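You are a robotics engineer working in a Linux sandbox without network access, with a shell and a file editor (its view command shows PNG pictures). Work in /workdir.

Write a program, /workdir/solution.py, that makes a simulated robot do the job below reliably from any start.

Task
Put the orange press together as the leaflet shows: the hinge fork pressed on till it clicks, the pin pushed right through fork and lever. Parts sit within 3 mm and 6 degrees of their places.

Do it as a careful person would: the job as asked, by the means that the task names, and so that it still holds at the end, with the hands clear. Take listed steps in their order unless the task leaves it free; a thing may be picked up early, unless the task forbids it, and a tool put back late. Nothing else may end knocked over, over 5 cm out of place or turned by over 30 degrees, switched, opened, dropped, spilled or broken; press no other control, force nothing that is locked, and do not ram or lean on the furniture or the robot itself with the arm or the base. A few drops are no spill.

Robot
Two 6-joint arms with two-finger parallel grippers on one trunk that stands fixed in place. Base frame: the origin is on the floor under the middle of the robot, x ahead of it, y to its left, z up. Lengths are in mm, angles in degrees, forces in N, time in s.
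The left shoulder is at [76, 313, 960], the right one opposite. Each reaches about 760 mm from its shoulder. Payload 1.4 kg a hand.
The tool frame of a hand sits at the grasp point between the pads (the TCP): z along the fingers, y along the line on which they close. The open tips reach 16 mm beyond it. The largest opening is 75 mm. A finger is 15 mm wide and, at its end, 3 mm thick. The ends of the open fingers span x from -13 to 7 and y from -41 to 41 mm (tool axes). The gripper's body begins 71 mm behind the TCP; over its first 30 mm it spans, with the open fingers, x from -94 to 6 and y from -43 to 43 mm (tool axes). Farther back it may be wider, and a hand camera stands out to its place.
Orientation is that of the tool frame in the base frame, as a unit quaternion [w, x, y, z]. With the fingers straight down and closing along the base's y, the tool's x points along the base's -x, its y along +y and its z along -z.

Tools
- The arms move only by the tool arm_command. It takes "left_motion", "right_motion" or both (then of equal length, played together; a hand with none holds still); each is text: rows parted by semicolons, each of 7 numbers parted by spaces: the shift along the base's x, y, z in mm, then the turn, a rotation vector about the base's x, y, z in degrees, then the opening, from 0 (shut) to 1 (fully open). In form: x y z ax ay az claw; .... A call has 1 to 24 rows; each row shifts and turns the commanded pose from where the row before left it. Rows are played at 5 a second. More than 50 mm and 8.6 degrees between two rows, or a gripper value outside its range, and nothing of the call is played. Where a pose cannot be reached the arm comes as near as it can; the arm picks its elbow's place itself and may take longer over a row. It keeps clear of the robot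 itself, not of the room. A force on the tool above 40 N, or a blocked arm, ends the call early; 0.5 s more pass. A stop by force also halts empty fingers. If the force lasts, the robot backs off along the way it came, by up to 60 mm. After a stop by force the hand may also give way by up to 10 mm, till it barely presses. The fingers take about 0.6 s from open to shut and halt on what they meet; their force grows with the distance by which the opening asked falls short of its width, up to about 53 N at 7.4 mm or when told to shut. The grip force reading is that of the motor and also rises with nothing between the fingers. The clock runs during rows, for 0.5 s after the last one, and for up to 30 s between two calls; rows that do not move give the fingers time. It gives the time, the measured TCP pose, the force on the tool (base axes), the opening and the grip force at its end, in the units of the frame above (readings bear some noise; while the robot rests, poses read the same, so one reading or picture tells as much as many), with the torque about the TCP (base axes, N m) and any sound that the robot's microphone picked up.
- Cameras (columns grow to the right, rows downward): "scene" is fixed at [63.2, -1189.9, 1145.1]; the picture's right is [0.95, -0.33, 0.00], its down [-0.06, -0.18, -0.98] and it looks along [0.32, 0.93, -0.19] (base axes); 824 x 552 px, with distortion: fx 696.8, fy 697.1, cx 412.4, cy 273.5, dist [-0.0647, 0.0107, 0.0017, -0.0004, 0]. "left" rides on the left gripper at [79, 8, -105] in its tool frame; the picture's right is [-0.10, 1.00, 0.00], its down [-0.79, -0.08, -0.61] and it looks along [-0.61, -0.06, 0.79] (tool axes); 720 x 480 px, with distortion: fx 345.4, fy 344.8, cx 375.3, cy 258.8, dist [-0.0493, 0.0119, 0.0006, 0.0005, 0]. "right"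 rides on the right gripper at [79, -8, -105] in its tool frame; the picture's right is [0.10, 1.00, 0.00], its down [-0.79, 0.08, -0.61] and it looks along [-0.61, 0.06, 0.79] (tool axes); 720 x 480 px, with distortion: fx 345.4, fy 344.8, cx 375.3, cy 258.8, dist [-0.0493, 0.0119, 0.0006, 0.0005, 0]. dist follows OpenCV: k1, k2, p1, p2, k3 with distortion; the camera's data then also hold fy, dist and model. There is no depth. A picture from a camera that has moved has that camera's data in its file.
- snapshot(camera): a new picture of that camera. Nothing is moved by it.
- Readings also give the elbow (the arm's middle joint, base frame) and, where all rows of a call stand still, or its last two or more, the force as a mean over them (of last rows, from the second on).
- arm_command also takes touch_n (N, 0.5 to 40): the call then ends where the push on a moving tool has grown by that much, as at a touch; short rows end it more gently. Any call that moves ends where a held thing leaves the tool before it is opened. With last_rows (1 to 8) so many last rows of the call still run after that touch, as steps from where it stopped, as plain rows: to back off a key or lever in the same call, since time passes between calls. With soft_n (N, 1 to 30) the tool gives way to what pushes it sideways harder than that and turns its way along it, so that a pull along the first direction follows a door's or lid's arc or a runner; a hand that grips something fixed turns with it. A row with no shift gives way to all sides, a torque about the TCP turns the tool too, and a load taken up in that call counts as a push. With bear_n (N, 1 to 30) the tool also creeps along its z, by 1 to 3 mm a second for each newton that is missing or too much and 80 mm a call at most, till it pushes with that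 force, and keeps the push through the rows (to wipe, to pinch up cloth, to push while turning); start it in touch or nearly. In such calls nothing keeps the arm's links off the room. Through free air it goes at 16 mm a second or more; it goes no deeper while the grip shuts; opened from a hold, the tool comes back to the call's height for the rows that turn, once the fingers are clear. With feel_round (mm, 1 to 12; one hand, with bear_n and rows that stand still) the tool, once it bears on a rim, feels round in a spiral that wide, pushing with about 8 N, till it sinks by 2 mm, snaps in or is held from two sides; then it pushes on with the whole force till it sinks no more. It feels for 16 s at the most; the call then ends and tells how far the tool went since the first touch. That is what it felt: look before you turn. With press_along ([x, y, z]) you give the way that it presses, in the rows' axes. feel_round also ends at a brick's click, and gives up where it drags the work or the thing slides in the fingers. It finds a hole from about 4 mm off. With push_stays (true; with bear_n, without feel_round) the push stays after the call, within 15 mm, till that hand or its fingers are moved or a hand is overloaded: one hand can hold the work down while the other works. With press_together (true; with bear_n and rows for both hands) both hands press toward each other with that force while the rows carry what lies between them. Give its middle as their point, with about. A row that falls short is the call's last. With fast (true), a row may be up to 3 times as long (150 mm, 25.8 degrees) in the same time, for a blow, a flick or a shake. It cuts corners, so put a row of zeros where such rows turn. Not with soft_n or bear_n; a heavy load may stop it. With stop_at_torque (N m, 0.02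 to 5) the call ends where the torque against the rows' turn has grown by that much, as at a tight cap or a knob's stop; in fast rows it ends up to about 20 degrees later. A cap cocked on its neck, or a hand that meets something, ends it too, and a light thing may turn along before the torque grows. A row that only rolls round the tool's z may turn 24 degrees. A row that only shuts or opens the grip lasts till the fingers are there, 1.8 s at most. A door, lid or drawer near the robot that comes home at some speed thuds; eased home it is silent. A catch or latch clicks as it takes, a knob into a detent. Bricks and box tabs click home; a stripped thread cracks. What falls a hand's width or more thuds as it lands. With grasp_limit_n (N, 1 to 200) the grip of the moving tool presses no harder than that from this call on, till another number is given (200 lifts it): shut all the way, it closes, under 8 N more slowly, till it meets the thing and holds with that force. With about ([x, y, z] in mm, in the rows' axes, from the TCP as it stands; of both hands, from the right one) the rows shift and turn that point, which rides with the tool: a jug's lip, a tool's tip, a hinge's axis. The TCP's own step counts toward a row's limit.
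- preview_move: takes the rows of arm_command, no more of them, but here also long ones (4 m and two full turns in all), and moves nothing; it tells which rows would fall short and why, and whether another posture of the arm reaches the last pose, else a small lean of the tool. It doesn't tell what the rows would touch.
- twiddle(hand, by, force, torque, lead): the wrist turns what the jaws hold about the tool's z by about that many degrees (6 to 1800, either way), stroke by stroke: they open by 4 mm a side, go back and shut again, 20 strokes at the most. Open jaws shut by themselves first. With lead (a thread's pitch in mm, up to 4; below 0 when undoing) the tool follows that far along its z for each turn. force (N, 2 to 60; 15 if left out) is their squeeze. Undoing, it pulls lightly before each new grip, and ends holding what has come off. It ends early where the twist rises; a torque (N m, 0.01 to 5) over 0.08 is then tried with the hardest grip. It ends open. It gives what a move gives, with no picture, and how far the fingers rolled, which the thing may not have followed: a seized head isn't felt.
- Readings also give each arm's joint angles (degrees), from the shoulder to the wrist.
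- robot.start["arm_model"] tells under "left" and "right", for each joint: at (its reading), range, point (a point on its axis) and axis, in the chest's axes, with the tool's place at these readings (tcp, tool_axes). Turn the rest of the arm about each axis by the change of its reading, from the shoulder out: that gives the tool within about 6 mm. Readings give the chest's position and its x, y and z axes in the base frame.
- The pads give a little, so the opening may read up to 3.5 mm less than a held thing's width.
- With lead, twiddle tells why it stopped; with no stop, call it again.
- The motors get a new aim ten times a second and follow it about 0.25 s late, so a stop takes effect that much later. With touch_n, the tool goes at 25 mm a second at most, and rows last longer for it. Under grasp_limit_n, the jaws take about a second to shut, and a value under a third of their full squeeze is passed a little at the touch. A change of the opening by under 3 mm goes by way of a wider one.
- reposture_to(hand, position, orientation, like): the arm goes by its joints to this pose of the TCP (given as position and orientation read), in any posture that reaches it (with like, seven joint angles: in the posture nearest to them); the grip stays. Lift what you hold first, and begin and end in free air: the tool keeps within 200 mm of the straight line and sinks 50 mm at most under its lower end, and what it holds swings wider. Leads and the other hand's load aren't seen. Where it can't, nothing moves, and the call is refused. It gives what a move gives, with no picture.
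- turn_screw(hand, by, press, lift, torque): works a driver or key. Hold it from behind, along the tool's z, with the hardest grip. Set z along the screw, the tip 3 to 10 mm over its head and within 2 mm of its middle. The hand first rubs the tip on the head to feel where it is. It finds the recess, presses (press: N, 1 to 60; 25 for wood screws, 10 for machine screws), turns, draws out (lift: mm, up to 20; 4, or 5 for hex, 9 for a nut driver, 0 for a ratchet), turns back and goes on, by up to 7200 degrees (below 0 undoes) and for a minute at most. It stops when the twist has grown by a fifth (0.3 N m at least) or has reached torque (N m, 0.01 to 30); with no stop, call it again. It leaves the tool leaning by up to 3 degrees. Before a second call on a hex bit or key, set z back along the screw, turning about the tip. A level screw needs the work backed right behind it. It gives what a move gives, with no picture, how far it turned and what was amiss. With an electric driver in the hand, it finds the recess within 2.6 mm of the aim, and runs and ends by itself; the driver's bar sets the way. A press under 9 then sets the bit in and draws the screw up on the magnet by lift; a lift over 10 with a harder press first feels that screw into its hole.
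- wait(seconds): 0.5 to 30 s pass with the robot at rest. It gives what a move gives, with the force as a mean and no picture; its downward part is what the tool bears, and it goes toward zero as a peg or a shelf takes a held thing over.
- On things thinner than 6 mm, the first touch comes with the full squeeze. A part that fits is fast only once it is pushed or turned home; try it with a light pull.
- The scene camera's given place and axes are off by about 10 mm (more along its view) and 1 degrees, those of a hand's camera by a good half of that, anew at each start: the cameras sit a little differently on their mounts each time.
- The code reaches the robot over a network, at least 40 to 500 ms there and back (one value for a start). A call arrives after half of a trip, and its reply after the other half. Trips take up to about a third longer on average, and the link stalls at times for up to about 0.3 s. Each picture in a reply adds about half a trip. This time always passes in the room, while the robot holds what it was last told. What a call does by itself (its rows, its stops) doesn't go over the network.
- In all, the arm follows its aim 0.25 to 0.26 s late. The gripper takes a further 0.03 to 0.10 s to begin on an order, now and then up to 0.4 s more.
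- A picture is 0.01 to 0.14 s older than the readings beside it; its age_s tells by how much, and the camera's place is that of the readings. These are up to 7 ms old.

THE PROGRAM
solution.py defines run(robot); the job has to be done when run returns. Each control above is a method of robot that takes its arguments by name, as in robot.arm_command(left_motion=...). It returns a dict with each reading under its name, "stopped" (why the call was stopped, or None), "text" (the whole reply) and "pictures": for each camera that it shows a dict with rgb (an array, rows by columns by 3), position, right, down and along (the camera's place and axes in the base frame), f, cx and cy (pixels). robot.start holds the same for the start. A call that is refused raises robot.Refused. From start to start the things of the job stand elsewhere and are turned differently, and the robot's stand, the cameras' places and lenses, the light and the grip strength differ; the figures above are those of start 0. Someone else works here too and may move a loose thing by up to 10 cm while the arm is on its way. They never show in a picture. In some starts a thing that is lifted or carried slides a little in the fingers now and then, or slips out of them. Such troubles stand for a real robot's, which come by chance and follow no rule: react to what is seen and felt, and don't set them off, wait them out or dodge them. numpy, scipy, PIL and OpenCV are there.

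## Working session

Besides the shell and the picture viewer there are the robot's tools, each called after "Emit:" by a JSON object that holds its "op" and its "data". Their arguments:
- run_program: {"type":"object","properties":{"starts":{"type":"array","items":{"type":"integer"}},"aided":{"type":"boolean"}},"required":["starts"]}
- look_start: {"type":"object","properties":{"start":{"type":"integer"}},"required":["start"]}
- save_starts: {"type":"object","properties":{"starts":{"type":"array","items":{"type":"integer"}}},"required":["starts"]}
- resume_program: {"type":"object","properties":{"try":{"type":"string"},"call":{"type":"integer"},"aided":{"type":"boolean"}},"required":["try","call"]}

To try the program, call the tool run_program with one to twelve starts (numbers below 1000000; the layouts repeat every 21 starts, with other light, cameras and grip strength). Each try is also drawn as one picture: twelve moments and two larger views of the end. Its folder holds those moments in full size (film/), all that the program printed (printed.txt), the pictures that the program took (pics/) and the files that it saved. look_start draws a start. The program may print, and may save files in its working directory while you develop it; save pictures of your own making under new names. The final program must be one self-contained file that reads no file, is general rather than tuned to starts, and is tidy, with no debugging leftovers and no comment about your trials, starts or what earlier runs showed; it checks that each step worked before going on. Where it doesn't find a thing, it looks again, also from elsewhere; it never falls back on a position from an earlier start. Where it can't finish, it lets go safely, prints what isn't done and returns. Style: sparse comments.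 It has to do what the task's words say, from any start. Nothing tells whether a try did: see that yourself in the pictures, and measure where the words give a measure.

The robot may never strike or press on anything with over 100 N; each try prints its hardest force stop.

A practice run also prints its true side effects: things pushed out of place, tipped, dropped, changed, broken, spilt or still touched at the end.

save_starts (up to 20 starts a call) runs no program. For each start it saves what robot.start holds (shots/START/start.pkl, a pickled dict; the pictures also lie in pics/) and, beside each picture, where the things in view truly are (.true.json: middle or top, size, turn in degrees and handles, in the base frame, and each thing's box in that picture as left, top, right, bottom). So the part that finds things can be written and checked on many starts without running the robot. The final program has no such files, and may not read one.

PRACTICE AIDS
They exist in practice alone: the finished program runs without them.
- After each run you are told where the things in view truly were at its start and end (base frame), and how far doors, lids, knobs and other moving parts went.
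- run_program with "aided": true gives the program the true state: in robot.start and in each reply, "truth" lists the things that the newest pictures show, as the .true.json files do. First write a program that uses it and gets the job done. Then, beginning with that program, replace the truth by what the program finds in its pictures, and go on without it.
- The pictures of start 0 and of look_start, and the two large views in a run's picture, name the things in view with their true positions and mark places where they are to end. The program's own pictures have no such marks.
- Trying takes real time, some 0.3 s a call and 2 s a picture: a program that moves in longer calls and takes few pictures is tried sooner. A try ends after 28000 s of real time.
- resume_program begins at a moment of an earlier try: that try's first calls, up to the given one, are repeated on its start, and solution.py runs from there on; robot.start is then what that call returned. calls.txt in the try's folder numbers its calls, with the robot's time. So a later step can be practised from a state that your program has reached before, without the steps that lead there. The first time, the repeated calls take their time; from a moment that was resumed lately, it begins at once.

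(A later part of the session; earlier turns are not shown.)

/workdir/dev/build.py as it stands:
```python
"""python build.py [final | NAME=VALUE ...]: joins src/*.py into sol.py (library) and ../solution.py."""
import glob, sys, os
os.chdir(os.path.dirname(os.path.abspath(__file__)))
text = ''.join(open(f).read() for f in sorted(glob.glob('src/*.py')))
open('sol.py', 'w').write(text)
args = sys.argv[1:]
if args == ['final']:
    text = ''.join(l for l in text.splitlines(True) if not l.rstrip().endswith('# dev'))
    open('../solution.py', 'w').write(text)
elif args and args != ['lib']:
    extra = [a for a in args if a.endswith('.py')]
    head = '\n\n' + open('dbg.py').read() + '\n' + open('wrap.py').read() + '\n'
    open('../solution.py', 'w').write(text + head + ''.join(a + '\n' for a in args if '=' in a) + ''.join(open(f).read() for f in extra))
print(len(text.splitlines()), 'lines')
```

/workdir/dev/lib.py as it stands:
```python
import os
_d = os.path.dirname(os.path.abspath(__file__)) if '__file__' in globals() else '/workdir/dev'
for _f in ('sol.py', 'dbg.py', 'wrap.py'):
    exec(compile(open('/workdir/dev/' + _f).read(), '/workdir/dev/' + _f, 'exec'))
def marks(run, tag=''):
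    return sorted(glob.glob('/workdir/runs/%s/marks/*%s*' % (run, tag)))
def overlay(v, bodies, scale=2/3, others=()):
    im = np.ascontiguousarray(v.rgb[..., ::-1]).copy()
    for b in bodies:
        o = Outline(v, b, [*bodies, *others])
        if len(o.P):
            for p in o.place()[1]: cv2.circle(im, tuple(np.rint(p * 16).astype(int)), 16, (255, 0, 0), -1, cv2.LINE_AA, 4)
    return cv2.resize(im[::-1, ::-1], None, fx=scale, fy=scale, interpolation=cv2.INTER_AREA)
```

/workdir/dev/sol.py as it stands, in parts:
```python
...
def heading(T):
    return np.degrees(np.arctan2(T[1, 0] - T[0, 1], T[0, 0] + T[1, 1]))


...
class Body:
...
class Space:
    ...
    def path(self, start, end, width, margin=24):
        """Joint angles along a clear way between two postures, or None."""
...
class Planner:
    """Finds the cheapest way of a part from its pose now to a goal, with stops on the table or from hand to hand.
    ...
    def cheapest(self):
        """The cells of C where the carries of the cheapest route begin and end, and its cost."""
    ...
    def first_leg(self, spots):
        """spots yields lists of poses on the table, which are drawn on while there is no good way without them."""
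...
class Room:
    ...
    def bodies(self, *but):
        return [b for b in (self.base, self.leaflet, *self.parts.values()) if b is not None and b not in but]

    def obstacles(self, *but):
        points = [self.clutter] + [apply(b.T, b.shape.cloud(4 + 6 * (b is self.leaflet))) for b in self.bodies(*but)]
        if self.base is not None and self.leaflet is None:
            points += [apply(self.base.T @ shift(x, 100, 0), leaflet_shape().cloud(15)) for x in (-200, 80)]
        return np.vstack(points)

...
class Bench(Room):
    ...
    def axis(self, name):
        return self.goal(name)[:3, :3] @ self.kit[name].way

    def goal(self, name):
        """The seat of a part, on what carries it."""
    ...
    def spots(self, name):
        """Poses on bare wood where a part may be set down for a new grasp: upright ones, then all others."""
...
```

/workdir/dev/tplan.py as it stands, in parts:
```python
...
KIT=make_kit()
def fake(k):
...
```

View /workdir/runs/029_start74/film.png

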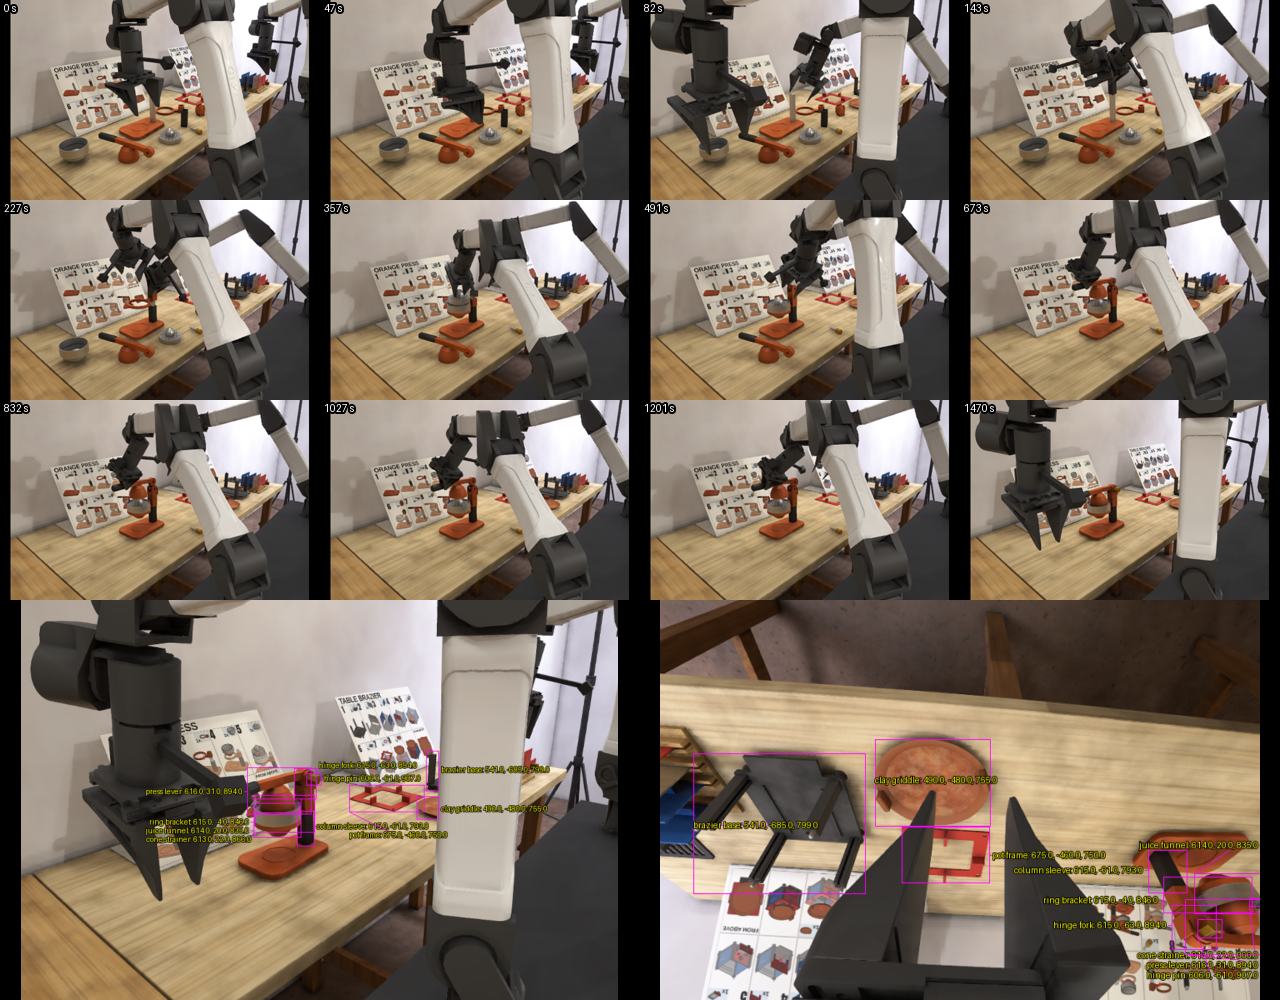

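```bash
cd /workdir/dev; cat sh.py; cat t24.py; ls ../runs/029_start74/pics | head -5; ls ../runs/029_start74/pics/*.png | wc -l; cat ../runs/029_start74/pics/$(ls ../runs/029_start74/pics | grep json | tail -1); awk '{print $4}' ../runs/029_start74/calls.txt | sort | uniq -c; for d in ../runs/029_*; do echo $d $(grep -c reposture $d/calls.txt); done; cat dbg.py wrap.py
```

```text
import sys,glob,cv2,numpy as np
run=sys.argv[1]; lo,hi=int(sys.argv[2]),int(sys.argv[3]); size=int(sys.argv[4]) if len(sys.argv)>4 else 350
tiles=[]
for f in sorted(glob.glob('/workdir/runs/%s/shots/*'%run)):
    if lo<=int(f.split('/')[-1].split('_')[0])<=hi:
        im=cv2.imread(f); tiles+=[cv2.resize(im[:,k:k+400],(size,size),interpolation=cv2.INTER_AREA) for k in range(0,im.shape[1],400)]
cols=min(1400//size,len(tiles))
while len(tiles)%cols: tiles.append(tiles[0]*0)
cv2.imwrite('/tmp/a.png',np.vstack([np.hstack(tiles[i:i+cols]) for i in range(0,len(tiles),cols)]))
exec(open('/workdir/dev/lib.py').read())
def pic(run, n):
    files = sorted((f for f in glob.glob('/workdir/runs/%s/pics/*.png' % run) if not os.path.basename(f).startswith('000')), key=lambda f: int(os.path.basename(f).split('_')[0]))
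    return cv2.imread(files[n])[::-1, ::-1]
if __name__ == '__main__':
    sheet([pic(sys.argv[1], int(n)) for n in sys.argv[2:]], 2)
000_left.json
000_left.png
000_right.json
000_right.png
000_scene.json
236
{"position": [393.7, -26.5, 1037.9], "right": [0.1891, 0.9304, 0.3139], "down": [0.3538, -0.3628, 0.8621], "along": [0.916, -0.052, -0.3979], "f": 345.4, "cx": 375.3, "cy": 258.8, "fy": 344.8, "dist": [-0.0493, 0.0119, 0.0006, 0.0005, 0], "model": "radial", "age_s": 0.028}    654 arm_command
    233 snapshot
../runs/029_start69 0
../runs/029_start70 1
../runs/029_start71 0
../runs/029_start72 0
../runs/029_start73 0
../runs/029_start74 0
../runs/029_start75 0
../runs/029_start76 0
../runs/029_start78 0
../runs/029_start79 0
import pickle, glob, json, time, sys
np.set_printoptions(precision=2, suppress=True, linewidth=170)
def picT(p):
    U, _, Vt = np.linalg.svd(np.c_[p['right'], p['down'], p['along']])
    return pose(U @ Vt, p['position'])
def draw(view, outlines, zoom=3, size=None, pad=15, flip=True, text='', focus=None):
    uv = np.vstack([o.place()[1] for o in outlines if focus is None or o.body is focus] + [np.zeros((0, 2))])
    if not len(uv): return np.zeros((size or 100, size or 100, 3), np.uint8)
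    c = (uv.min(0) + uv.max(0)) / 2; half = (uv.max(0) - uv.min(0)).max() / 2 + pad
    if size: zoom = size / 2 / half
    n = size or int(2 * half * zoom)
    sg = -1 if flip else 1
    A = np.array([[sg * zoom, 0, n / 2 - sg * zoom * c[0]], [0, sg * zoom, n / 2 - sg * zoom * c[1]]])
    im = cv2.warpAffine(np.ascontiguousarray(view.rgb[..., ::-1]), A, (n, n), flags=cv2.INTER_CUBIC)
    for o in outlines:
        p = o.place()[1] @ A[:, :2].T + A[:, 2]
        w = o.weight * np.exp(-(o.misses() / 1.5) ** 2) if hasattr(o, 'weight') else np.ones(len(p))
        for q, k in zip(p, w):
            cv2.circle(im, tuple(np.rint(q * 16).astype(int)), 14, (0, 255, 0) if k > .3 else (255, 0, 255), -1, cv2.LINE_AA, 4)
    cv2.putText(im, text, (4, 16), 0, .5, (255, 0, 0), 2)
    return im
def sheet(ims, cols, fn='/tmp/a.png'):
    ims = list(ims)
    while len(ims) % cols: ims.append(ims[0] * 0)
    cv2.imwrite(fn, np.vstack([np.hstack(ims[i:i + cols]) for i in range(0, len(ims), cols)]))
import os, functools
STOP_AFTER = None
RESUME = None
PIC_DIR = None
COUNT = {'calls': 0, 'pics': 0, 'marks': 0}
def _view_state(v):
    d = {k: x for k, x in v.__dict__.items() if k not in ('rgb', 'image', 'classes', 'masks', 'ridges', 'light', 'wood')}
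    d['picture'] = {**d['picture'], 'rgb': np.zeros((v.size[1], v.size[0], 0), np.uint8)}
    return d
def _view_getattr(v, k):
    if k != 'rgb': raise AttributeError(k)
    d, n = v.__dict__['source']
    d = d or PIC_DIR
    files = sorted((f for f in glob.glob(d + '/pics/*.png') if not os.path.basename(f).startswith('000')), key=lambda f: int(os.path.basename(f).split('_')[0]))
    v.rgb = cv2.imread(files[n])[..., ::-1].copy()
    return v.rgb
View.__getstate__ = _view_state
View.__getattr__ = _view_getattr
_look = Arm.look
def _look2(self):
    v = _look(self); v.source = (None, COUNT['pics']); COUNT['pics'] += 1
    return v
Arm.look = _look2
class Tap:
    def __init__(s, robot): s._r = robot; s.start = robot.start; s.Refused = robot.Refused; s.t = 0
    def __getattr__(s, k):
        if k.startswith('__'): raise AttributeError(k)
        def call(**kw):
            r = getattr(s._r, k)(**kw); COUNT['calls'] += 1
            s.t = r.get('time_s', s.t)
            CALLS.append((k, kw, {a: b for a, b in r.items() if a != 'pictures'}))
            return r
        return call
    def __reduce__(s): return (type(None), ())
CALLS = []
FITS = []
class _P(pickle.Pickler):
    def persistent_id(s, o):
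        if isinstance(o, Tap): return 'robot'
        if isinstance(o, type) and o.__module__ == Arm.__module__: return 'class:' + o.__name__
        if isinstance(o, dict) and 'pictures' in o and o['pictures']: return 'reply'
class _U(pickle.Unpickler):
    robot = None
    def persistent_load(s, k):
        return s.robot if k == 'robot' else {} if k == 'reply' else globals()[k[6:]]
def mark(tag, obj):
    os.makedirs('marks', exist_ok=True)
    with open('marks/%03d_%s_c%d.pkl' % (COUNT['marks'], tag, COUNT['calls']), 'wb') as f: _P(f).dump(obj)
    COUNT['marks'] += 1
def unmark(fn, robot=None):
    global PIC_DIR
    PIC_DIR = os.path.dirname(os.path.dirname(fn))
    u = _U(open(fn, 'rb')); u.robot = robot
    return u.load()
def log(*a):
    with open('log.txt', 'a') as f: print('[%d %.0fs]' % (COUNT['calls'], next((c[2]['time_s'] for c in CALLS[::-1] if 'time_s' in c[2]), 0)), *a, file=f)
def finish():
    pickle.dump(CALLS, open('calls.pkl', 'wb')); pickle.dump(FITS, open('fits.pkl', 'wb'))
DEG = np.array([1, 1, 1, 57.3, 57.3, 57.3])
LIVE = False
np.set_printoptions(precision=1, suppress=True, linewidth=200, legacy='1.25')
def shot(tag, outlines, focus=None):
    if not LIVE: return
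    os.makedirs('shots', exist_ok=True)
    names = {id(p.shape): n for n, p in JOB.kit.items()}
    FITS.append((COUNT['calls'], tag, [dict(name=names.get(id(o.body.shape), 'base'), T=o.body.T, rest=o.body.rest, cam=o.view.T, source=o.view.source[1], white=o.view.white,
        picture={**o.view.picture, 'rgb': None}, support=o.support(), **{k: getattr(o, k) for k in 'edge rim P out inner outer blur'.split()}) for o in outlines]))
    ims = []
    for v in {id(o.view): o.view for o in outlines}.values():
        mine = [o for o in outlines if o.view is v]
        ims.append(draw(v, mine, size=400, pad=20 if focus is None else 45, text='%d %s' % (COUNT['calls'], tag), focus=focus))
    cv2.imwrite('shots/%03d_%s.jpg' % (COUNT['calls'], tag), np.hstack(ims))
_mark, _log = mark, log
def mark(tag, obj):
    if LIVE: _mark(tag, obj)
def log(*a):
    _log(*a) if LIVE else print(*a)
def dev_run(robot):
    global LIVE, JOB
    LIVE = True
    cv2.setNumThreads(1)
    robot = Tap(robot); t = time.process_time()
    if RESUME:
        def off(f):
            j = unmark(f)
            return sum(norm(a.read[:3, 3] - robot.start[a.side + '_position']) for a in j.arms) + norm(j.arms[0].drawn_mount[:3, 3] * 0)
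        f = min([RESUME] if isinstance(RESUME, str) else RESUME, key=off)
        print('resume', f, off(f))
        job = unmark(f, robot)
        COUNT['calls'] = int(f.split('_c')[-1][:-4])
        COUNT['pics'] = len(robot.start.get('pictures') or ())
        job.kit = make_kit()
        for n, b in job.parts.items(): b.shape = job.kit[n].shape; b.rest = getattr(b, 'rest', job.kit[n].rests[0])
        job.base.shape = BASE.shape
        job.failures = []
        for a in job.arms: a.__dict__.setdefault('weight', 0); a.__dict__.setdefault('adrift', False)
    else:
        job = Job(robot)
    JOB = job
    try:
        job.work()
        print('done')
    except Stuck as e:
        print('STUCK', e)
    finally:
        mark('end', job); finish(); job.leave(); finish(); print('cpu %.0f' % (time.process_time() - t), 'missing', job.missing())
run = dev_run
```

```bash
cd /workdir/dev; cat > tseq.py <<'E'
"""python tseq.py RUN t0 t1 step [cols] : hand pictures between two robot times"""
import sys, glob, os, cv2, numpy as np
run, t0, t1, step = sys.argv[1], float(sys.argv[2]), float(sys.argv[3]), int(sys.argv[4])
cols = int(sys.argv[5]) if len(sys.argv) > 5 else 5
d = '/workdir/runs/' + run
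times = [float(l.split()[1]) for l in open(d + '/calls.txt') if 'snapshot' in l]
files = sorted((f for f in glob.glob(d + '/pics/*.png') if not os.path.basename(f).startswith('000')), key=lambda f: int(os.path.basename(f).split('_')[0]))
sel = [(k, t, f) for k, (t, f) in enumerate(zip(times, files)) if t0 <= t <= t1][::step]
w = 1500 // cols; ims = []
for k, t, f in sel:
    im = cv2.resize(cv2.imread(f)[::-1, ::-1], (w, w * 2 // 3), interpolation=cv2.INTER_AREA)
    cv2.putText(im, '%d %ds %s' % (k, t, f[-9:-4].strip('_')[0]), (3, 14), 0, .5, (0, 255, 0), 1); ims.append(im)
while len(ims) % cols: ims.append(ims[0] * 0)
cv2.imwrite('/tmp/a.png', np.vstack([np.hstack(ims[i:i + cols]) for i in range(0, len(ims), cols)])); print(len(sel), len(times), len(files))
E
python tseq.py 029_start74 660 1470 3 6
```

```text
36 233 233
```

View /tmp/a.png

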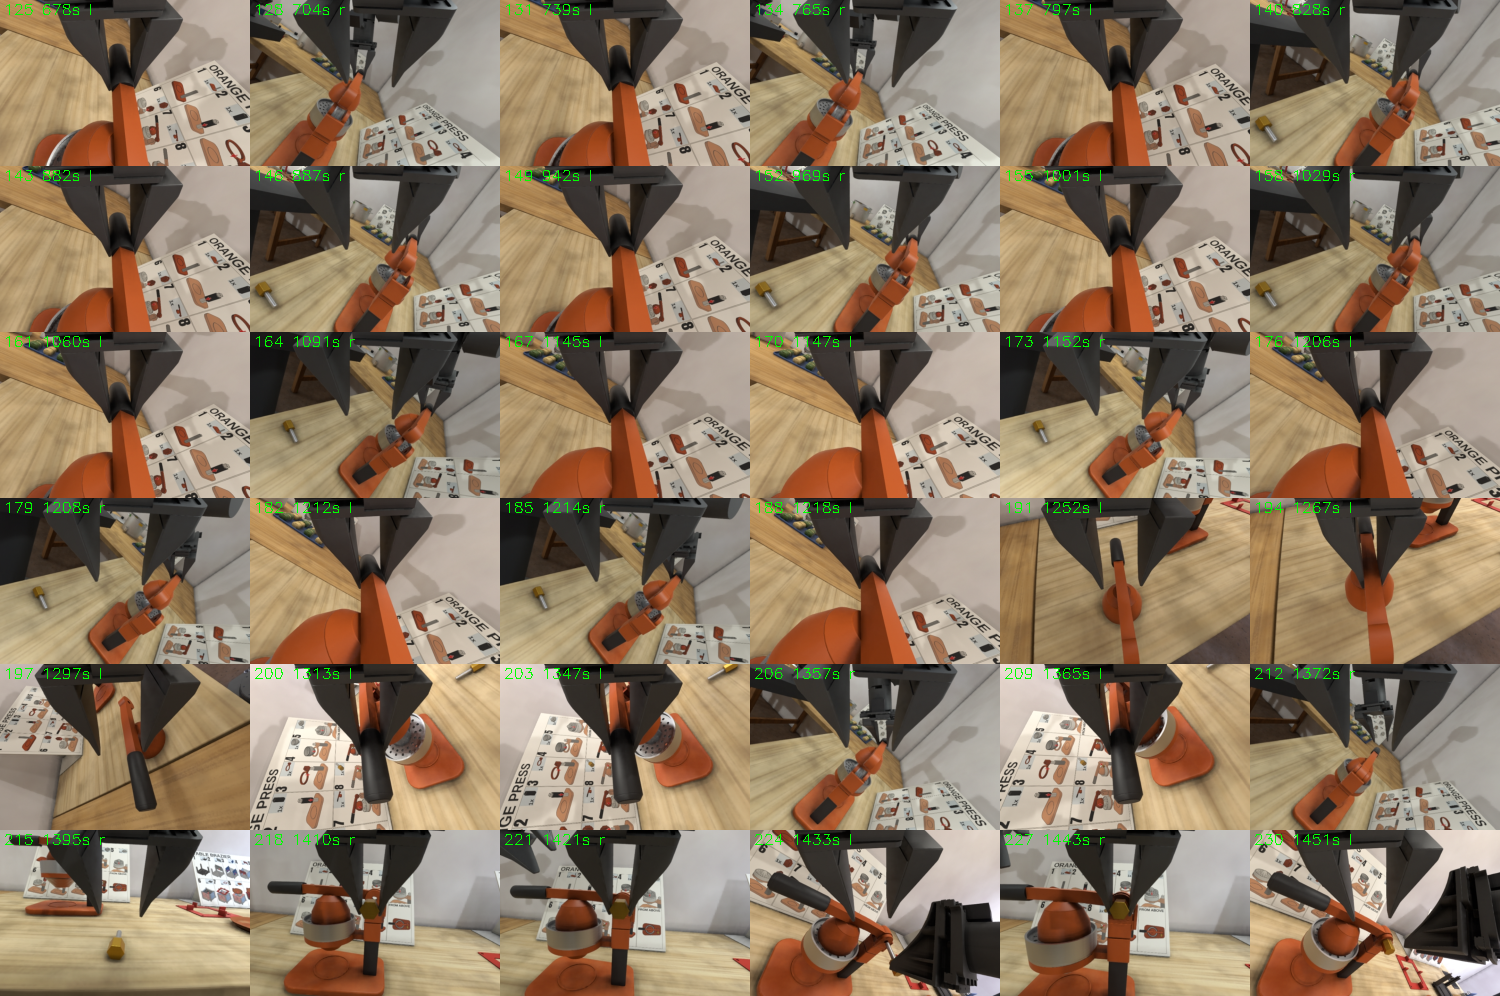

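```bash
cd /workdir/dev; python tseq.py 029_start75 150 1134 4 7; grep -n "log(" src/j_job.py | head -20; ls ../runs | grep -E "^02[2-8]" | wc -l; grep -h "leg" ../runs/028_start63/log.txt | head
```

```text
41 188 188
58:        log('measure', ' '.join('%.2f/%d' % (o.support(), len(o.P)) for o in outlines), *[gap(T, v.T)[:3] for v, T in zip(views, poses)]); shot('measure', outlines, body)  # dev
81:            log('poised %.1f' % arm.miss, '%.1f' % (along - part.travel), aside, '%.1f' % _)  # dev
110:            log('skid', skid, aim)  # dev
119:        log('touch', '%.1f' % (self.offset(name)[0] - part.travel), self.offset(name)[1], arm.force)  # dev
123:            log('rub', rub, '%.1f' % (along - part.travel), aside, arm.force)  # dev
127:        log('entered', rub, '%.1f' % (along - part.travel), self.offset(name)[1], '%.1f' % self.offset(name)[2], arm.force)  # dev
137:            log('slid %.1f' % along, self.offset(name)[1], arm.force)  # dev
150:            log('home', k, rub, '%.1f' % along, aside, '%.1f' % _, arm.force, arm.heard)  # dev
176:            log('UNSURE')  # dev
187:        log('seat?', name, '%.1f' % along, aside, '%.1f' % tilt)  # dev
202:        log('leg', name, leg.arm.side, 'hops', leg.hops, 'cost %.1f' % leg.cost, 'grasp', leg.grasp.T[:3, 3], leg.grasp.T[:3, 1], leg.grasp.T[:3, 2], leg.way_in, leg.way_out, leg.onward and ('HANDOVER', leg.target[:3, 3], leg.onward.grasp.T[:3, 3], leg.onward.final))  # dev
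228:            log('inspect', name, '%.2f' % support(own), sum(len(o.P) for o in own))  # dev
256:                log('DROPPED', name, apply(self.parts[name].T, self.parts[name].shape.middle))  # dev
51
[44 103s] leg sleeve right hops 1 cost 3.2 grasp [-4.7  0.  57.3] [0. 1. 0.] [ 0.8  0.  -0.6] 0.0 0.0 None
[108 202s] leg ring right hops 1 cost 2.8 grasp [ 0.  -3.7 32. ] [-1. -0. -0.] [ 0.   0.6 -0.8] 0.0 0.0 None
[156 268s] leg funnel left hops 1 cost 0.9 grasp [20.  40.9 59.2] [0.5 0.9 0. ] [ 0.6 -0.3 -0.8] 0.0 0.0 None
[196 325s] leg strainer left hops 1 cost 1.8 grasp [-8.9  1.6 35.9] [0.2 1.  0. ] [ 0.8 -0.1 -0.6] 0.0 0.0 None
[260 426s] leg fork right hops 1 cost 3.0 grasp [ 3.  -3.1 26.2] [-1. -0. -0.] [ 0.   0.6 -0.8] 0.0 0.0 None
[314 511s] leg lever left hops 1 cost 6.9 grasp [-140.5   -5.    61.3] [-0.  -0.7 -0.7] [-0.3  0.7 -0.7] 3.0 3.0 None
[422 668s] leg pin right hops 1 cost 2.6 grasp [  0.  -19.3   8.4] [-1.  0.  0.] [ 0.   0.6 -0.8] 0.0 3.0 None
```

View /tmp/a.png

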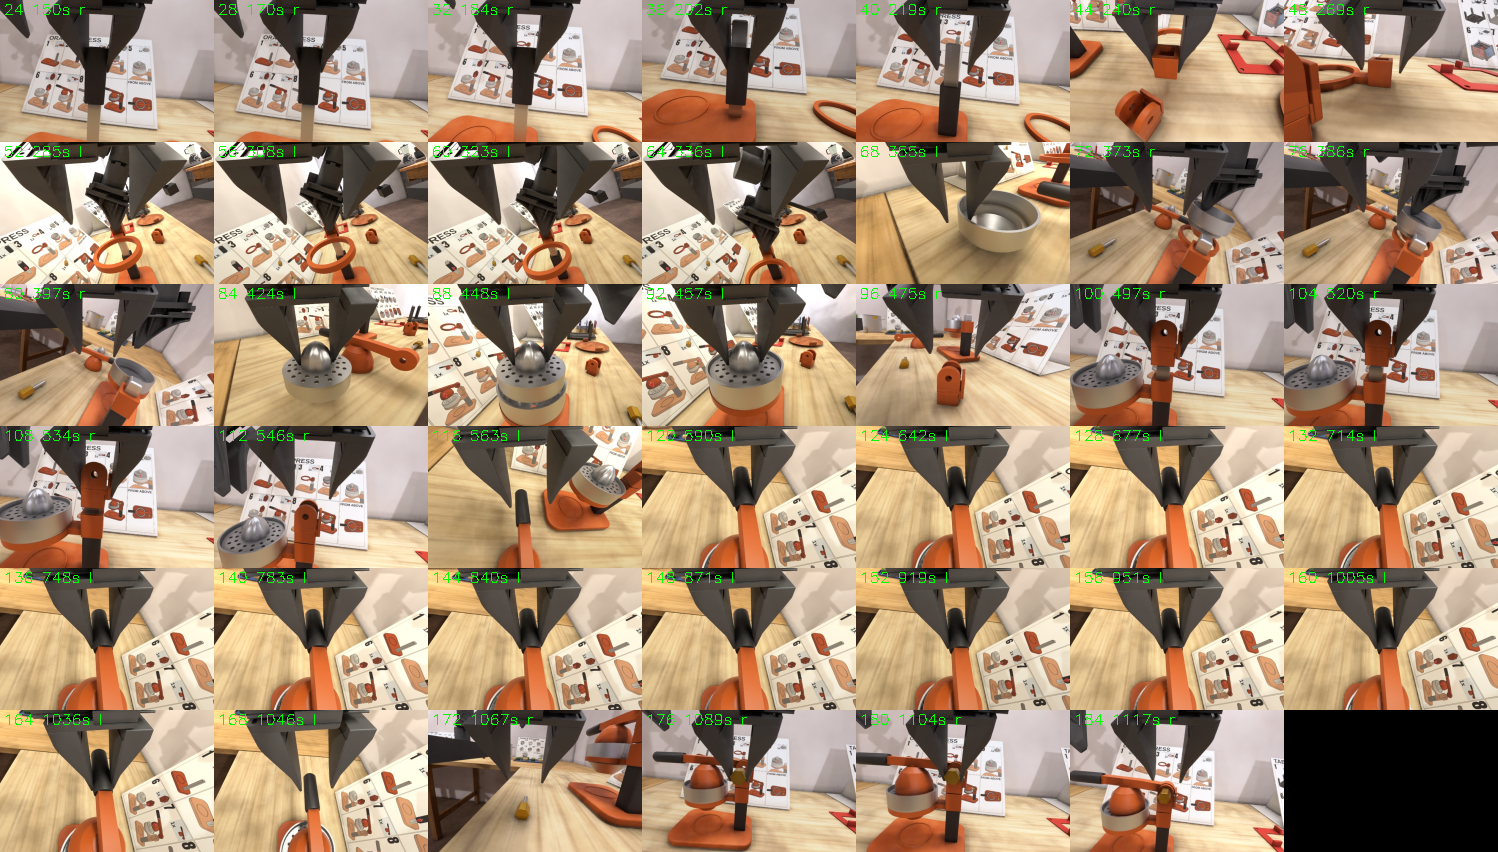

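```bash
cd /workdir/runs; python - <<'E'
import glob,re
rows=[]
for f in sorted(glob.glob('02[2-8]_*/log.txt')):
    L=open(f).read().splitlines()
    idx=[i for i,l in enumerate(L) if '] leg ' in l]+[len(L)]
    for a,b in zip(idx,idx[1:]):
        if 'leg lever' in L[a]:
            seg=L[a:b]; n=sum('] touch' in l for l in seg)
            if n:
                g=re.search(r'grasp \[(.*?)\] \[(.*?)\] \[(.*?)\]',L[a]); x=float(g[1].split()[0])
                t=lambda l:int(re.search(r' (\d+)s\]',l)[1])
                rows.append((x<-125,f[:11],re.search(r'hops (\d) cost (\S+)',L[a]).groups(),n,t(seg[-1])-t(seg[0]),any('UNSURE' in l for l in seg),g[1],g[2],g[3]))
for r in sorted(rows): print(*r)
E
```

```text
False 022_start17 ('1', '2.2') 1 69 False -61.7   0.   61.   0. -1.  0.  0.1  0.  -1. 
False 022_start37 ('1', '2.4') 1 79 False -53.9   0.   58.9  0. -1.  0. -0.8  0.  -0.6
False 023_start43 ('1', '1.5') 1 85 False -55.    0.   59.8  0. -1.  0. -0.7  0.  -0.7
False 023_start44 ('1', '5.2') 1 70 False -53.    0.   57.8  0. -1.  0. -0.9  0.  -0.5
False 023_start45 ('1', '1.6') 1 74 False -56.2   0.   60.5  0. -1.  0. -0.5  0.  -0.8
False 023_start47 ('1', '5.6') 1 70 False -53.    0.   57.8  0. -1.  0. -0.9  0.  -0.5
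False 024_start57 ('1', '2.0') 1 74 False -53.9   0.   58.9  0. -1.  0. -0.8  0.  -0.6
False 027_start10 ('1', '2.0') 1 123 False -53.9   0.   58.9  0. -1.  0. -0.8  0.  -0.6
False 027_start38 ('1', '2.2') 1 102 False -62.4   0.   60.8 0. 1. 0.  0.5  0.  -0.9
False 027_start39 ('1', '5.4') 1 93 False -53.    0.   57.8  0. -1.  0. -0.9  0.  -0.5
False 027_start58 ('1', '2.9') 1 94 False -55.    0.   59.8  0. -1.  0. -0.7  0.  -0.7
False 028_start59 ('1', '2.4') 1 80 False -61.7   0.   61.   0. -1.  0.  0.1  0.  -1. 
False 028_start60 ('1', '5.7') 1 67 False -53.    0.   57.8  0. -1.  0. -0.9  0.  -0.5
False 028_start64 ('1', '1.5') 1 67 False -55.    0.   59.8  0. -1.  0. -0.7  0.  -0.7
False 028_start65 ('1', '5.1') 1 72 False -53.    0.   57.8  0. -1.  0. -0.9  0.  -0.5
False 028_start66 ('1', '1.4') 1 91 False -56.2   0.   60.5  0. -1.  0. -0.5  0.  -0.8
False 028_start68 ('1', '6.1') 1 83 False -53.    0.   57.8  0. -1.  0. -0.9  0.  -0.5
True 022_start12 ('1', '3.4') 1 129 False -142.3   -1.8   63.1 -0.  -1.  -0.3 -0.   0.3 -1. 
True 022_start18 ('1', '2.7') 1 83 False -142.2   -3.5   62.4 0.  0.9 0.5  0.2  0.5 -0.8
True 022_start20 ('1', '5.4') 1 107 False -145.7   -2.8   61.3 -0.  -0.9 -0.5  0.5  0.4 -0.8
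True 022_start33 ('1', '3.4') 1 92 False -142.3   -1.8   63.1 -0.  -1.  -0.3 -0.   0.3 -1. 
True 022_start88 ('1', '4.6') 1 71 False -142.3   -1.8   63.1 -0.  -1.  -0.3 -0.   0.3 -1. 
True 023_start11 ('1', '4.9') 9 302 False -140.4    1.8   63.1  0.  -1.   0.3 -0.3 -0.2 -0.9
True 023_start42 ('1', '6.7') 1 71 False -140.5   -5.    61.3 -0.  -0.7 -0.7 -0.3  0.7 -0.7
True 023_start48 ('1', '5.8') 2 184 False -142.4   -4.9   61.3 -0.  -0.7 -0.7 -0.   0.7 -0.7
True 023_start49 ('1', '4.3') 1 104 False -142.3   -3.5   62.4 -0.  -0.9 -0.5 -0.   0.5 -0.9
True 023_start50 ('1', '2.5') 1 104 False -142.1   -1.8   63.1 0.  1.  0.3  0.2  0.2 -0.9
True 023_start51 ('1', '6.8') 1 72 False -140.5   -5.    61.3 -0.  -0.7 -0.7 -0.3  0.7 -0.7
True 024_start14 ('1', '4.8') 3 123 False -140.4    1.8   63.1  0.  -1.   0.3 -0.3 -0.2 -0.9
True 024_start16 ('1', '5.6') 1 132 False -140.4    1.8   63.1  0.  -1.   0.3 -0.3 -0.2 -0.9
True 024_start18 ('1', '4.9') 3 129 False -140.4    1.8   63.1  0.  -1.   0.3 -0.3 -0.2 -0.9
True 024_start53 ('1', '4.0') 1 133 False -142.3   -3.5   62.4 -0.  -0.9 -0.5 -0.   0.5 -0.9
True 024_start54 ('1', '3.5') 1 69 False -142.3   -1.8   63.1 -0.  -1.  -0.3 -0.   0.3 -1. 
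True 024_start55 ('1', '5.5') 1 156 False -140.5   -3.5   62.4 -0.  -0.9 -0.5 -0.3  0.5 -0.8
True 026_start4/ ('1', '2.5') 1 100 False -143.9   -1.7   62.8 0.  1.  0.3  0.5  0.2 -0.9
True 027_start11 ('1', '4.1') 1 95 False -142.3   -3.5   62.4 -0.  -0.9 -0.5 -0.   0.5 -0.9
True 027_start41 ('1', '3.3') 1 95 False -140.4   -4.9   61.2 0.  0.7 0.7 -0.   0.7 -0.7
True 027_start6/ ('1', '3.5') 1 134 False -145.6   -2.8   61.4 0.  0.9 0.5  0.7  0.4 -0.6
True 027_start9/ ('1', '7.2') 2 233 False -140.5   -5.    61.3 -0.  -0.7 -0.7 -0.3  0.7 -0.7
True 028_start20 ('1', '5.0') 1 97 False -140.4    1.8   63.1  0.  -1.   0.3 -0.3 -0.2 -0.9
True 028_start61 ('1', '3.9') 1 78 False -142.2   -5.    61.3 0.  0.7 0.7  0.2  0.7 -0.7
True 028_start62 ('1', '3.5') 1 136 False -145.6   -2.8   61.4 0.  0.9 0.5  0.7  0.4 -0.6
True 028_start63 ('1', '6.9') 2 157 False -140.5   -5.    61.3 -0.  -0.7 -0.7 -0.3  0.7 -0.7
```

```bash
cd /workdir/runs; awk '/leg lever/{p=1} /leg pin/{p=0} p' 023_start11/log.txt | grep -vE "measure|skid" | cut -c1-130 | head -70; awk '/leg lever/{p=1} /leg pin/{p=0} p' 028_start63/log.txt | cut -c1-150 | head -40
```

```text
[314 511s] leg lever left hops 1 cost 6.9 grasp [-140.5   -5.    61.3] [-0.  -0.7 -0.7] [-0.3  0.7 -0.7] 3.0 3.0 None
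[318 523s] respot lever 0.79 [0.8 1.  0.6 0.2 0.2 0.1]
[318 523s] take miss [ -0.6 -13.7 -52.8   0.   -0.8   0.5]
[324 529s] respot lever 0.79 [-0.3 -2.   0.2 -0.1  0.1 -0.3]
[324 529s] take miss [-0.9  1.8  0.2 -0.3 -0.2 -0.1]
[328 533s] respot lever 0.79 [ 0.2  0.3  0.2 -0.1 -0.   0. ]
[328 533s] take miss [ 0.5 -0.8  0.5 -0.3 -0.1  0.1]
[329 535s] gripped 22.5 52.6
[331 537s] feel 0.83 [0.8 0.3 1.  0.3 1.  0.8]
[334 545s] feel 0.78 [ 0.3 -0.   0.5 -0.1 -2.6  0.4]
[337 550s] measure 1.00/13 0.00/0 0.00/0 0.91/39 0.93/25 0.00/0 0.77/146 0.92/89 0.56/38 0.94/67 0.86/54 0.85/23 0.82/189 0.71/176 [ 0.5 -1.3 -2.8] [ 
[337 550s] skid [ 0.  -0.5  0. ] [-1.5 -0.8  0. ]
[339 550s] measure 0.99/13 0.00/0 0.00/0 0.92/41 0.94/25 0.00/0 0.79/143 0.95/89 0.54/38 0.95/68 0.88/47 0.85/24 0.83/189 0.73/171 [-0.1 -0.7  0.2] [-
[339 550s] poised 4.9 -1.0 [ 0.1 -3.3  0. ] 3.8
[341 550s] measure 1.00/13 0.00/0 0.00/0 0.92/41 0.95/25 0.00/0 0.76/147 0.93/89 0.56/38 0.96/66 0.87/38 0.89/28 0.84/187 0.76/172 [-0.2 -0.4  0.1] [-
[341 550s] poised 5.0 -1.0 [-0.3 -3.2  0. ] 3.8
[358 577s] measure 1.00/15 0.00/0 0.00/0 0.93/42 0.84/22 0.00/0 0.77/147 0.95/87 0.57/37 0.94/67 0.89/34 0.86/20 0.83/191 0.73/171 [ 0.1 -0.3 -0.4] [-
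[358 577s] poised 2.5 -1.5 [1.7 3.4 0. ] 0.9
[359 579s] touch -1.2 [0.9 2.2 0. ] [ 0.3  0.3 -1.8]
[360 581s] rub 0 -2.8 [2.9 3.  0. ] [ 0.4 -0.8  1.1]
[361 585s] rub 0.8 -4.3 [4.  1.4 0. ] [-4.   1.5 -2.6]
[362 588s] rub 1.5 -7.3 [5.9 0.6 0. ] [-1.2 -0.2 -1.3]
[364 588s] measure 0.99/13 0.00/0 0.00/0 0.93/38 0.86/24 0.00/0 0.76/166 0.92/86 0.55/37 0.95/68 0.92/34 0.84/18 0.83/189 0.47/163 [-0.2 -1.5  1.1] [-
[364 588s] entered 1.5 -2.7 [3.2 3.9 0. ] 1.3 [-1.2 -0.2 -1.3]
[364 588s] skid [ 0.  -0.5  0. ] [-1.5  0.3  0. ]
[381 614s] measure 1.00/9 0.00/0 0.00/0 0.93/35 0.91/18 0.00/0 0.76/164 0.95/86 0.54/36 0.94/70 0.90/34 0.83/22 0.84/197 0.73/171 [-1.  -0.2 -0.6] [0.
[381 614s] poised 3.2 -0.4 [2.7 3.8 0. ] 1.0
[397 638s] measure 1.00/10 0.00/0 0.00/0 0.91/36 0.85/22 0.00/0 0.76/166 0.92/87 0.51/36 0.94/69 0.85/35 0.82/24 0.84/194 0.76/166 [ 0.1 -0.   0.1] [-
[397 638s] poised 3.6 -1.1 [2.4 2.  0. ] 0.8
[402 643s] measure 1.00/9 0.00/0 0.00/0 0.92/37 0.86/26 0.00/0 0.75/165 0.91/87 0.54/36 0.93/69 0.86/36 0.83/26 0.84/198 0.76/172 [0.1 0.1 0.2] [-0.  
[402 643s] poised 0.5 2.7 [ 2.5 -0.1  0. ] 0.5
[403 646s] touch -3.9 [3.1 0.4 0. ] [ 0.  -0.1 -2.9]
[404 648s] rub 0 -19.1 [8.6 2.6 0. ] [ 1.3 -0.4 -1.9]
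[406 648s] measure 0.99/13 0.00/0 0.00/0 0.88/22 0.81/12 0.00/0 0.78/164 0.90/86 0.53/36 0.94/70 0.86/30 0.80/10 0.82/183 0.73/138 [0.8 0.7 0.7] [-0. 
[406 648s] entered 0 -19.0 [9.4 1.1 0. ] 2.7 [ 1.3 -0.4 -1.9]
[407 650s] slid -0.0 [ 2.8 -0.7  0. ] [-0.1  0.3 -2. ]
[410 652s] measure 0.99/17 0.00/0 0.00/0 0.94/67 0.97/30 0.00/0 0.74/166 0.92/87 0.55/36 0.95/70 0.72/31 0.97/1 0.84/162 0.80/93 [ 0.1  1.7 -0.7] [ 0.
[410 652s] home 0 0.0 -0.9 [0.8 0.7 0. ] 0.8 [-0.4  0.9 -4.1] 
[413 654s] measure 1.00/15 0.00/0 0.00/0 0.95/69 0.98/28 0.00/0 0.76/165 0.94/87 0.54/36 0.94/70 0.81/32 1.00/1 0.84/162 0.79/91 [ 0.5  1.  -0.3] [ 0.
[413 654s] home 1 0.0 -0.9 [-0.3  1.   0. ] 0.7 [ 1.5  0.8 -1.4] awk: fatal: cannot open file `023_start11/log.txt' for reading: No such file or directory
```

```bash
cd /workdir/dev; cat tplan.py; ls ../runs/028_start63/marks; ls ../runs | grep -E "^02[2-8]" | tr '\n' ' '
```

```text
exec(open('/workdir/dev/lib.py').read())
import sys,json,pickle
NAMES={'column sleeve':'sleeve','ring bracket':'ring','juice funnel':'funnel','cone strainer':'strainer','press lever':'lever','hinge pin':'pin','hinge fork':'fork'}
def truth(k,kit):
    th={}
    for f in glob.glob(f'/workdir/shots/{k}/pics/*.true.json'):
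        for t in json.load(open(f))['things']: th[t['name']]=t
    out={}
    for n,m in NAMES.items():
        if n not in th: continue
        t=th[n]; out[m]=pose(rot(Z,t['yaw']),t['centre'])@shift(-kit[m].shape.middle)
        out[m][2,3]=TABLE+kit[m].rests[0][2,3]
    if 'orange press base' in th: t=th['orange press base']; base=pose(rot(Z,t['yaw']),(*t['centre'][:2],740))
    else:
        g=np.array(th['clay griddle']['centre']); base=pose(rot(Z,-90),(g[0]+125,g[1]+482,740))
    return out,base@shift(62.5,0,0)
KIT=make_kit()
def fake(k):
    class R: start=pickle.load(open(f'/workdir/shots/{k}/start.pkl','rb'))
    job=Job(R); job.kit=KIT
    for a in job.arms: a.view=View(R.start['pictures'][a.side],a.tool@a.mount)
    T,base=truth(k,KIT)
    job.base=Body(BASE.shape,base); job.leaflet=Body(leaflet_shape(),base@shift(-62,125,0)); job.floor=TABLE
    P=apply(inv(base),np.dstack([GRID,np.full(GRID.shape[:2],740.)]))
    job.margin=cv2.distanceTransform(((P[...,1]>-250)&(P[...,1]<300)&(P[...,0]<330)).astype(np.uint8),cv2.DIST_L2,3)*CELL
    job.parts={n:Body(KIT[n].shape,T[n],KIT[n].rests[0]) for n in T}
    return job
def plan(job,name):
    part,body=job.kit[name],job.parts[name]
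    return Planner(job.arms,part,body.T,[job.goal(name)@S for S in part.alike],job.axis(name),job.obstacles(body),job.bodies(body),lambda arm:0).first_leg(job.spots(name))
if __name__=='__main__':
  moved_n=int(sys.argv[1]); rng=np.random.default_rng(0)
  for k in map(int,sys.argv[2:]):
    job=fake(k); line=f'{k} {job.base.T[:2,3]}'
    for n,p in KIT.items():
        if n in job.parts:
            body=job.parts[n]; T0=body.T
            t=time.time(); leg=plan(job,n)
            line+=f' | {n[:3]} '+('NONE' if leg is None else f'{leg.arm.side[0]} h{leg.hops} c{leg.cost:.0f} {time.time()-t:.0f}s')
            tree=cKDTree(job.obstacles(body)); bad=[]
            for a in np.arange(moved_n)*360/max(moved_n,1):
                body.T=shifted(T0,rot(Z,a)@X*70); c=apply(body.T,p.shape.cloud(8))
                if tree.query(c)[0].min()<15 or apply(inv(job.base.T),c)[:,1].min()<-250: continue
                if plan(job,n) is None: bad.append(int(a))
            if bad: line+=f' BAD{bad}@{apply(T0,p.shape.middle)[:2]}'
        else: line+=f' | {n} -'
        job.parts[n]=Body(p.shape,job.goal(n)); job.seated.append(n)
    print(line,flush=True)
000_survey_c44.pkl
001_plan_sleeve_c44.pkl
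002_hover_sleeve_c56.pkl
003_plan_sleeve_c104.pkl
004_plan_ring_c108.pkl
005_hover_ring_c123.pkl
006_plan_ring_c156.pkl
007_plan_funnel_c156.pkl
008_hover_funnel_c169.pkl
009_plan_funnel_c196.pkl
010_plan_strainer_c196.pkl
011_hover_strainer_c210.pkl
012_plan_strainer_c260.pkl
013_plan_fork_c260.pkl
014_hover_fork_c277.pkl
015_plan_fork_c310.pkl
016_plan_lever_c314.pkl
017_hover_lever_c335.pkl
018_plan_lever_c418.pkl
019_plan_pin_c422.pkl
020_hover_pin_c439.pkl
021_plan_pin_c514.pkl
022_end_c518.pkl
022_start12 022_start17 022_start18 022_start20 022_start33 022_start37 022_start88 022_start98 023_start119 023_start42 023_start43 023_start44 023_start45 023_start47 023_start48 023_start49 023_start50 023_start51 024_start140 024_start161 024_start182 024_start52 024_start53 024_start54 024_start55 024_start57 025_start52 026_start0 026_start1 026_start2 026_start3 026_start4 026_start5 027_start10 027_start11 027_start38 027_start39 027_start41 027_start58 027_start6 027_start9 028_start203 028_start59 028_start60 028_start61 028_start62 028_start63 028_start64 028_start65 028_start66 028_start68 
```

```bash
cd /workdir/dev; python build.py lib >/dev/null; cat > tlev.py <<'E'
src=open('/workdir/dev/tplan.py').read().split("if __name__")[0]; exec(src)
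lev=KIT['lever']; base_cost={id(g):g.cost for g in lev.grasps}
ishandle=lambda g: g.T[0,3]<-125
for k in map(int,sys.argv[1:]):
    job=fake(k)
    for n in ('sleeve','ring','funnel','strainer','fork'):
        job.parts[n]=Body(KIT[n].shape,job.goal(n)); job.seated.append(n)
    if 'lever' not in job.parts: print(k,'no lever'); continue
    line=f'{k:2d} {job.base.T[:2,3]} {heading(job.parts["lever"].T):5.0f}'
    for extra in (0,6):
        for g in lev.grasps: g.cost=base_cost[id(g)]+extra*ishandle(g)
        t=time.time(); part,body=lev,job.parts['lever']
        P=Planner(job.arms,part,body.T,[job.goal('lever')],job.axis('lever'),job.obstacles(body),job.bodies(body),lambda arm:0)
        leg=P.first_leg(job.spots('lever')); route,cost=P.cheapest()
        line+=' | '+' '.join('%s%s%.1f'%(P.holds[c][0].side[0],'H' if ishandle(P.holds[c][1]) else 'B',P.C[s,c]) for s,c in route)+' c%.1f %.0fs'%(cost,time.time()-t)
    print(line,flush=True)
E
(python tlev.py $(seq 0 10) > /tmp/l1.txt 2>&1 &) ; python tlev.py $(seq 11 20) > /tmp/l2.txt 2>&1; sleep 15; cat /tmp/l1.txt /tmp/l2.txt
```

```text
 0 [615.  -60.5]  -174 | lH2.4 lH2.8 c7.2 1s | lH2.4 lH2.8 c13.2 1s
 1 [ 465.  -110.5]   162 | lB0.2 lB0.3 rB0.3 rB0.4 c6.6 2s | lB0.2 lB0.3 rB0.3 rB0.4 c6.6 2s
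 2 [ 565.  -110.5]   179 | rB1.9 rB3.2 c5.6 0s | rB1.9 rB3.2 c5.6 0s
 3 [ 465.  -110.5]  -177 | rB0.3 rB0.5 c1.3 0s | rB0.3 rB0.5 c1.3 0s
 4 [565.  -10.5]   178 | lH0.5 lH1.4 c3.9 0s | lH0.5 lH1.4 c9.9 1s
 5 [ 565.  -110.5]  -179 | rB1.9 rB3.2 c5.6 0s | rB1.9 rB3.2 c5.6 0s
 6 [615.  -60.5]  -166 | lH0.8 lH1.5 c4.3 0s | lH0.8 lH1.5 c10.3 1s
 7 [565.  -60.5]  -172 | lH0.8 lH1.8 c4.6 0s | rB1.9 rB3.3 c5.7 0s
 8 [515.  -60.5]     1 | lH0.1 lH0.1 c2.2 0s | lB-5.5 lB-5.5 lB-5.5 lB-5.4 lB7.0 lB-5.2 c-9.5 7s
 9 [615.  -60.5]   171 | lH2.2 lH2.9 c7.0 1s | lH2.2 lH2.9 c13.0 1s
10 [515.  -60.5]  -177 | rB0.8 rB0.8 c2.0 0s | rB0.8 rB0.8 c2.0 0s
11 [615.  -60.5]  -166 | lH0.8 lH1.5 c4.3 0s | lH0.8 lH1.5 c10.3 1s
12 [565.  -10.5]  -175 | lH0.1 lH1.4 c3.4 0s | lH0.1 lH1.4 c9.4 1s
13 [565.  -10.5]  -177 | lH1.2 lH2.2 c5.4 0s | lB0.2 lB0.3 lB1.5 lB3.2 c10.8 1s
14 [ 392.8 -194.2]   131 | lB-0.0 lB0.1 rB0.3 rB0.1 c6.5 1s | lB-0.0 lB0.1 rB0.3 rB0.1 c6.5 1s
15 [515.  -60.5]  -177 | rB0.8 rB0.8 c2.0 0s | rB0.8 rB0.8 c2.0 0s
16 [ 515.  -160.5]  -179 | rB0.8 rB1.0 c2.2 0s | rB0.8 rB1.0 c2.2 0s
17 [465.  -10.5]   177 | lB0.7 lB2.1 c3.3 0s | lB0.7 lB2.1 c3.3 0s
18 [ 565.  -110.5]   175 | rB1.9 rB3.2 c5.6 0s | rB1.9 rB3.2 c5.6 0s
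19 [ 565.  -210.5]   164 | lB-0.4 lB0.5 rH1.4 rH0.1 c9.1 2s | lB-0.4 lB0.5 rH1.4 rH0.1 c15.1 2s
20 [615.  -60.5]    32 | lH0.8 lH0.8 c3.5 0s | lH0.8 lH0.8 c9.5 1s
```

```bash
cd /workdir/dev; python build.py dev; df -h /workdir | tail -1
```

```text
2246 lines
/dev/vda        252G  7.5G   74G  10% /
```

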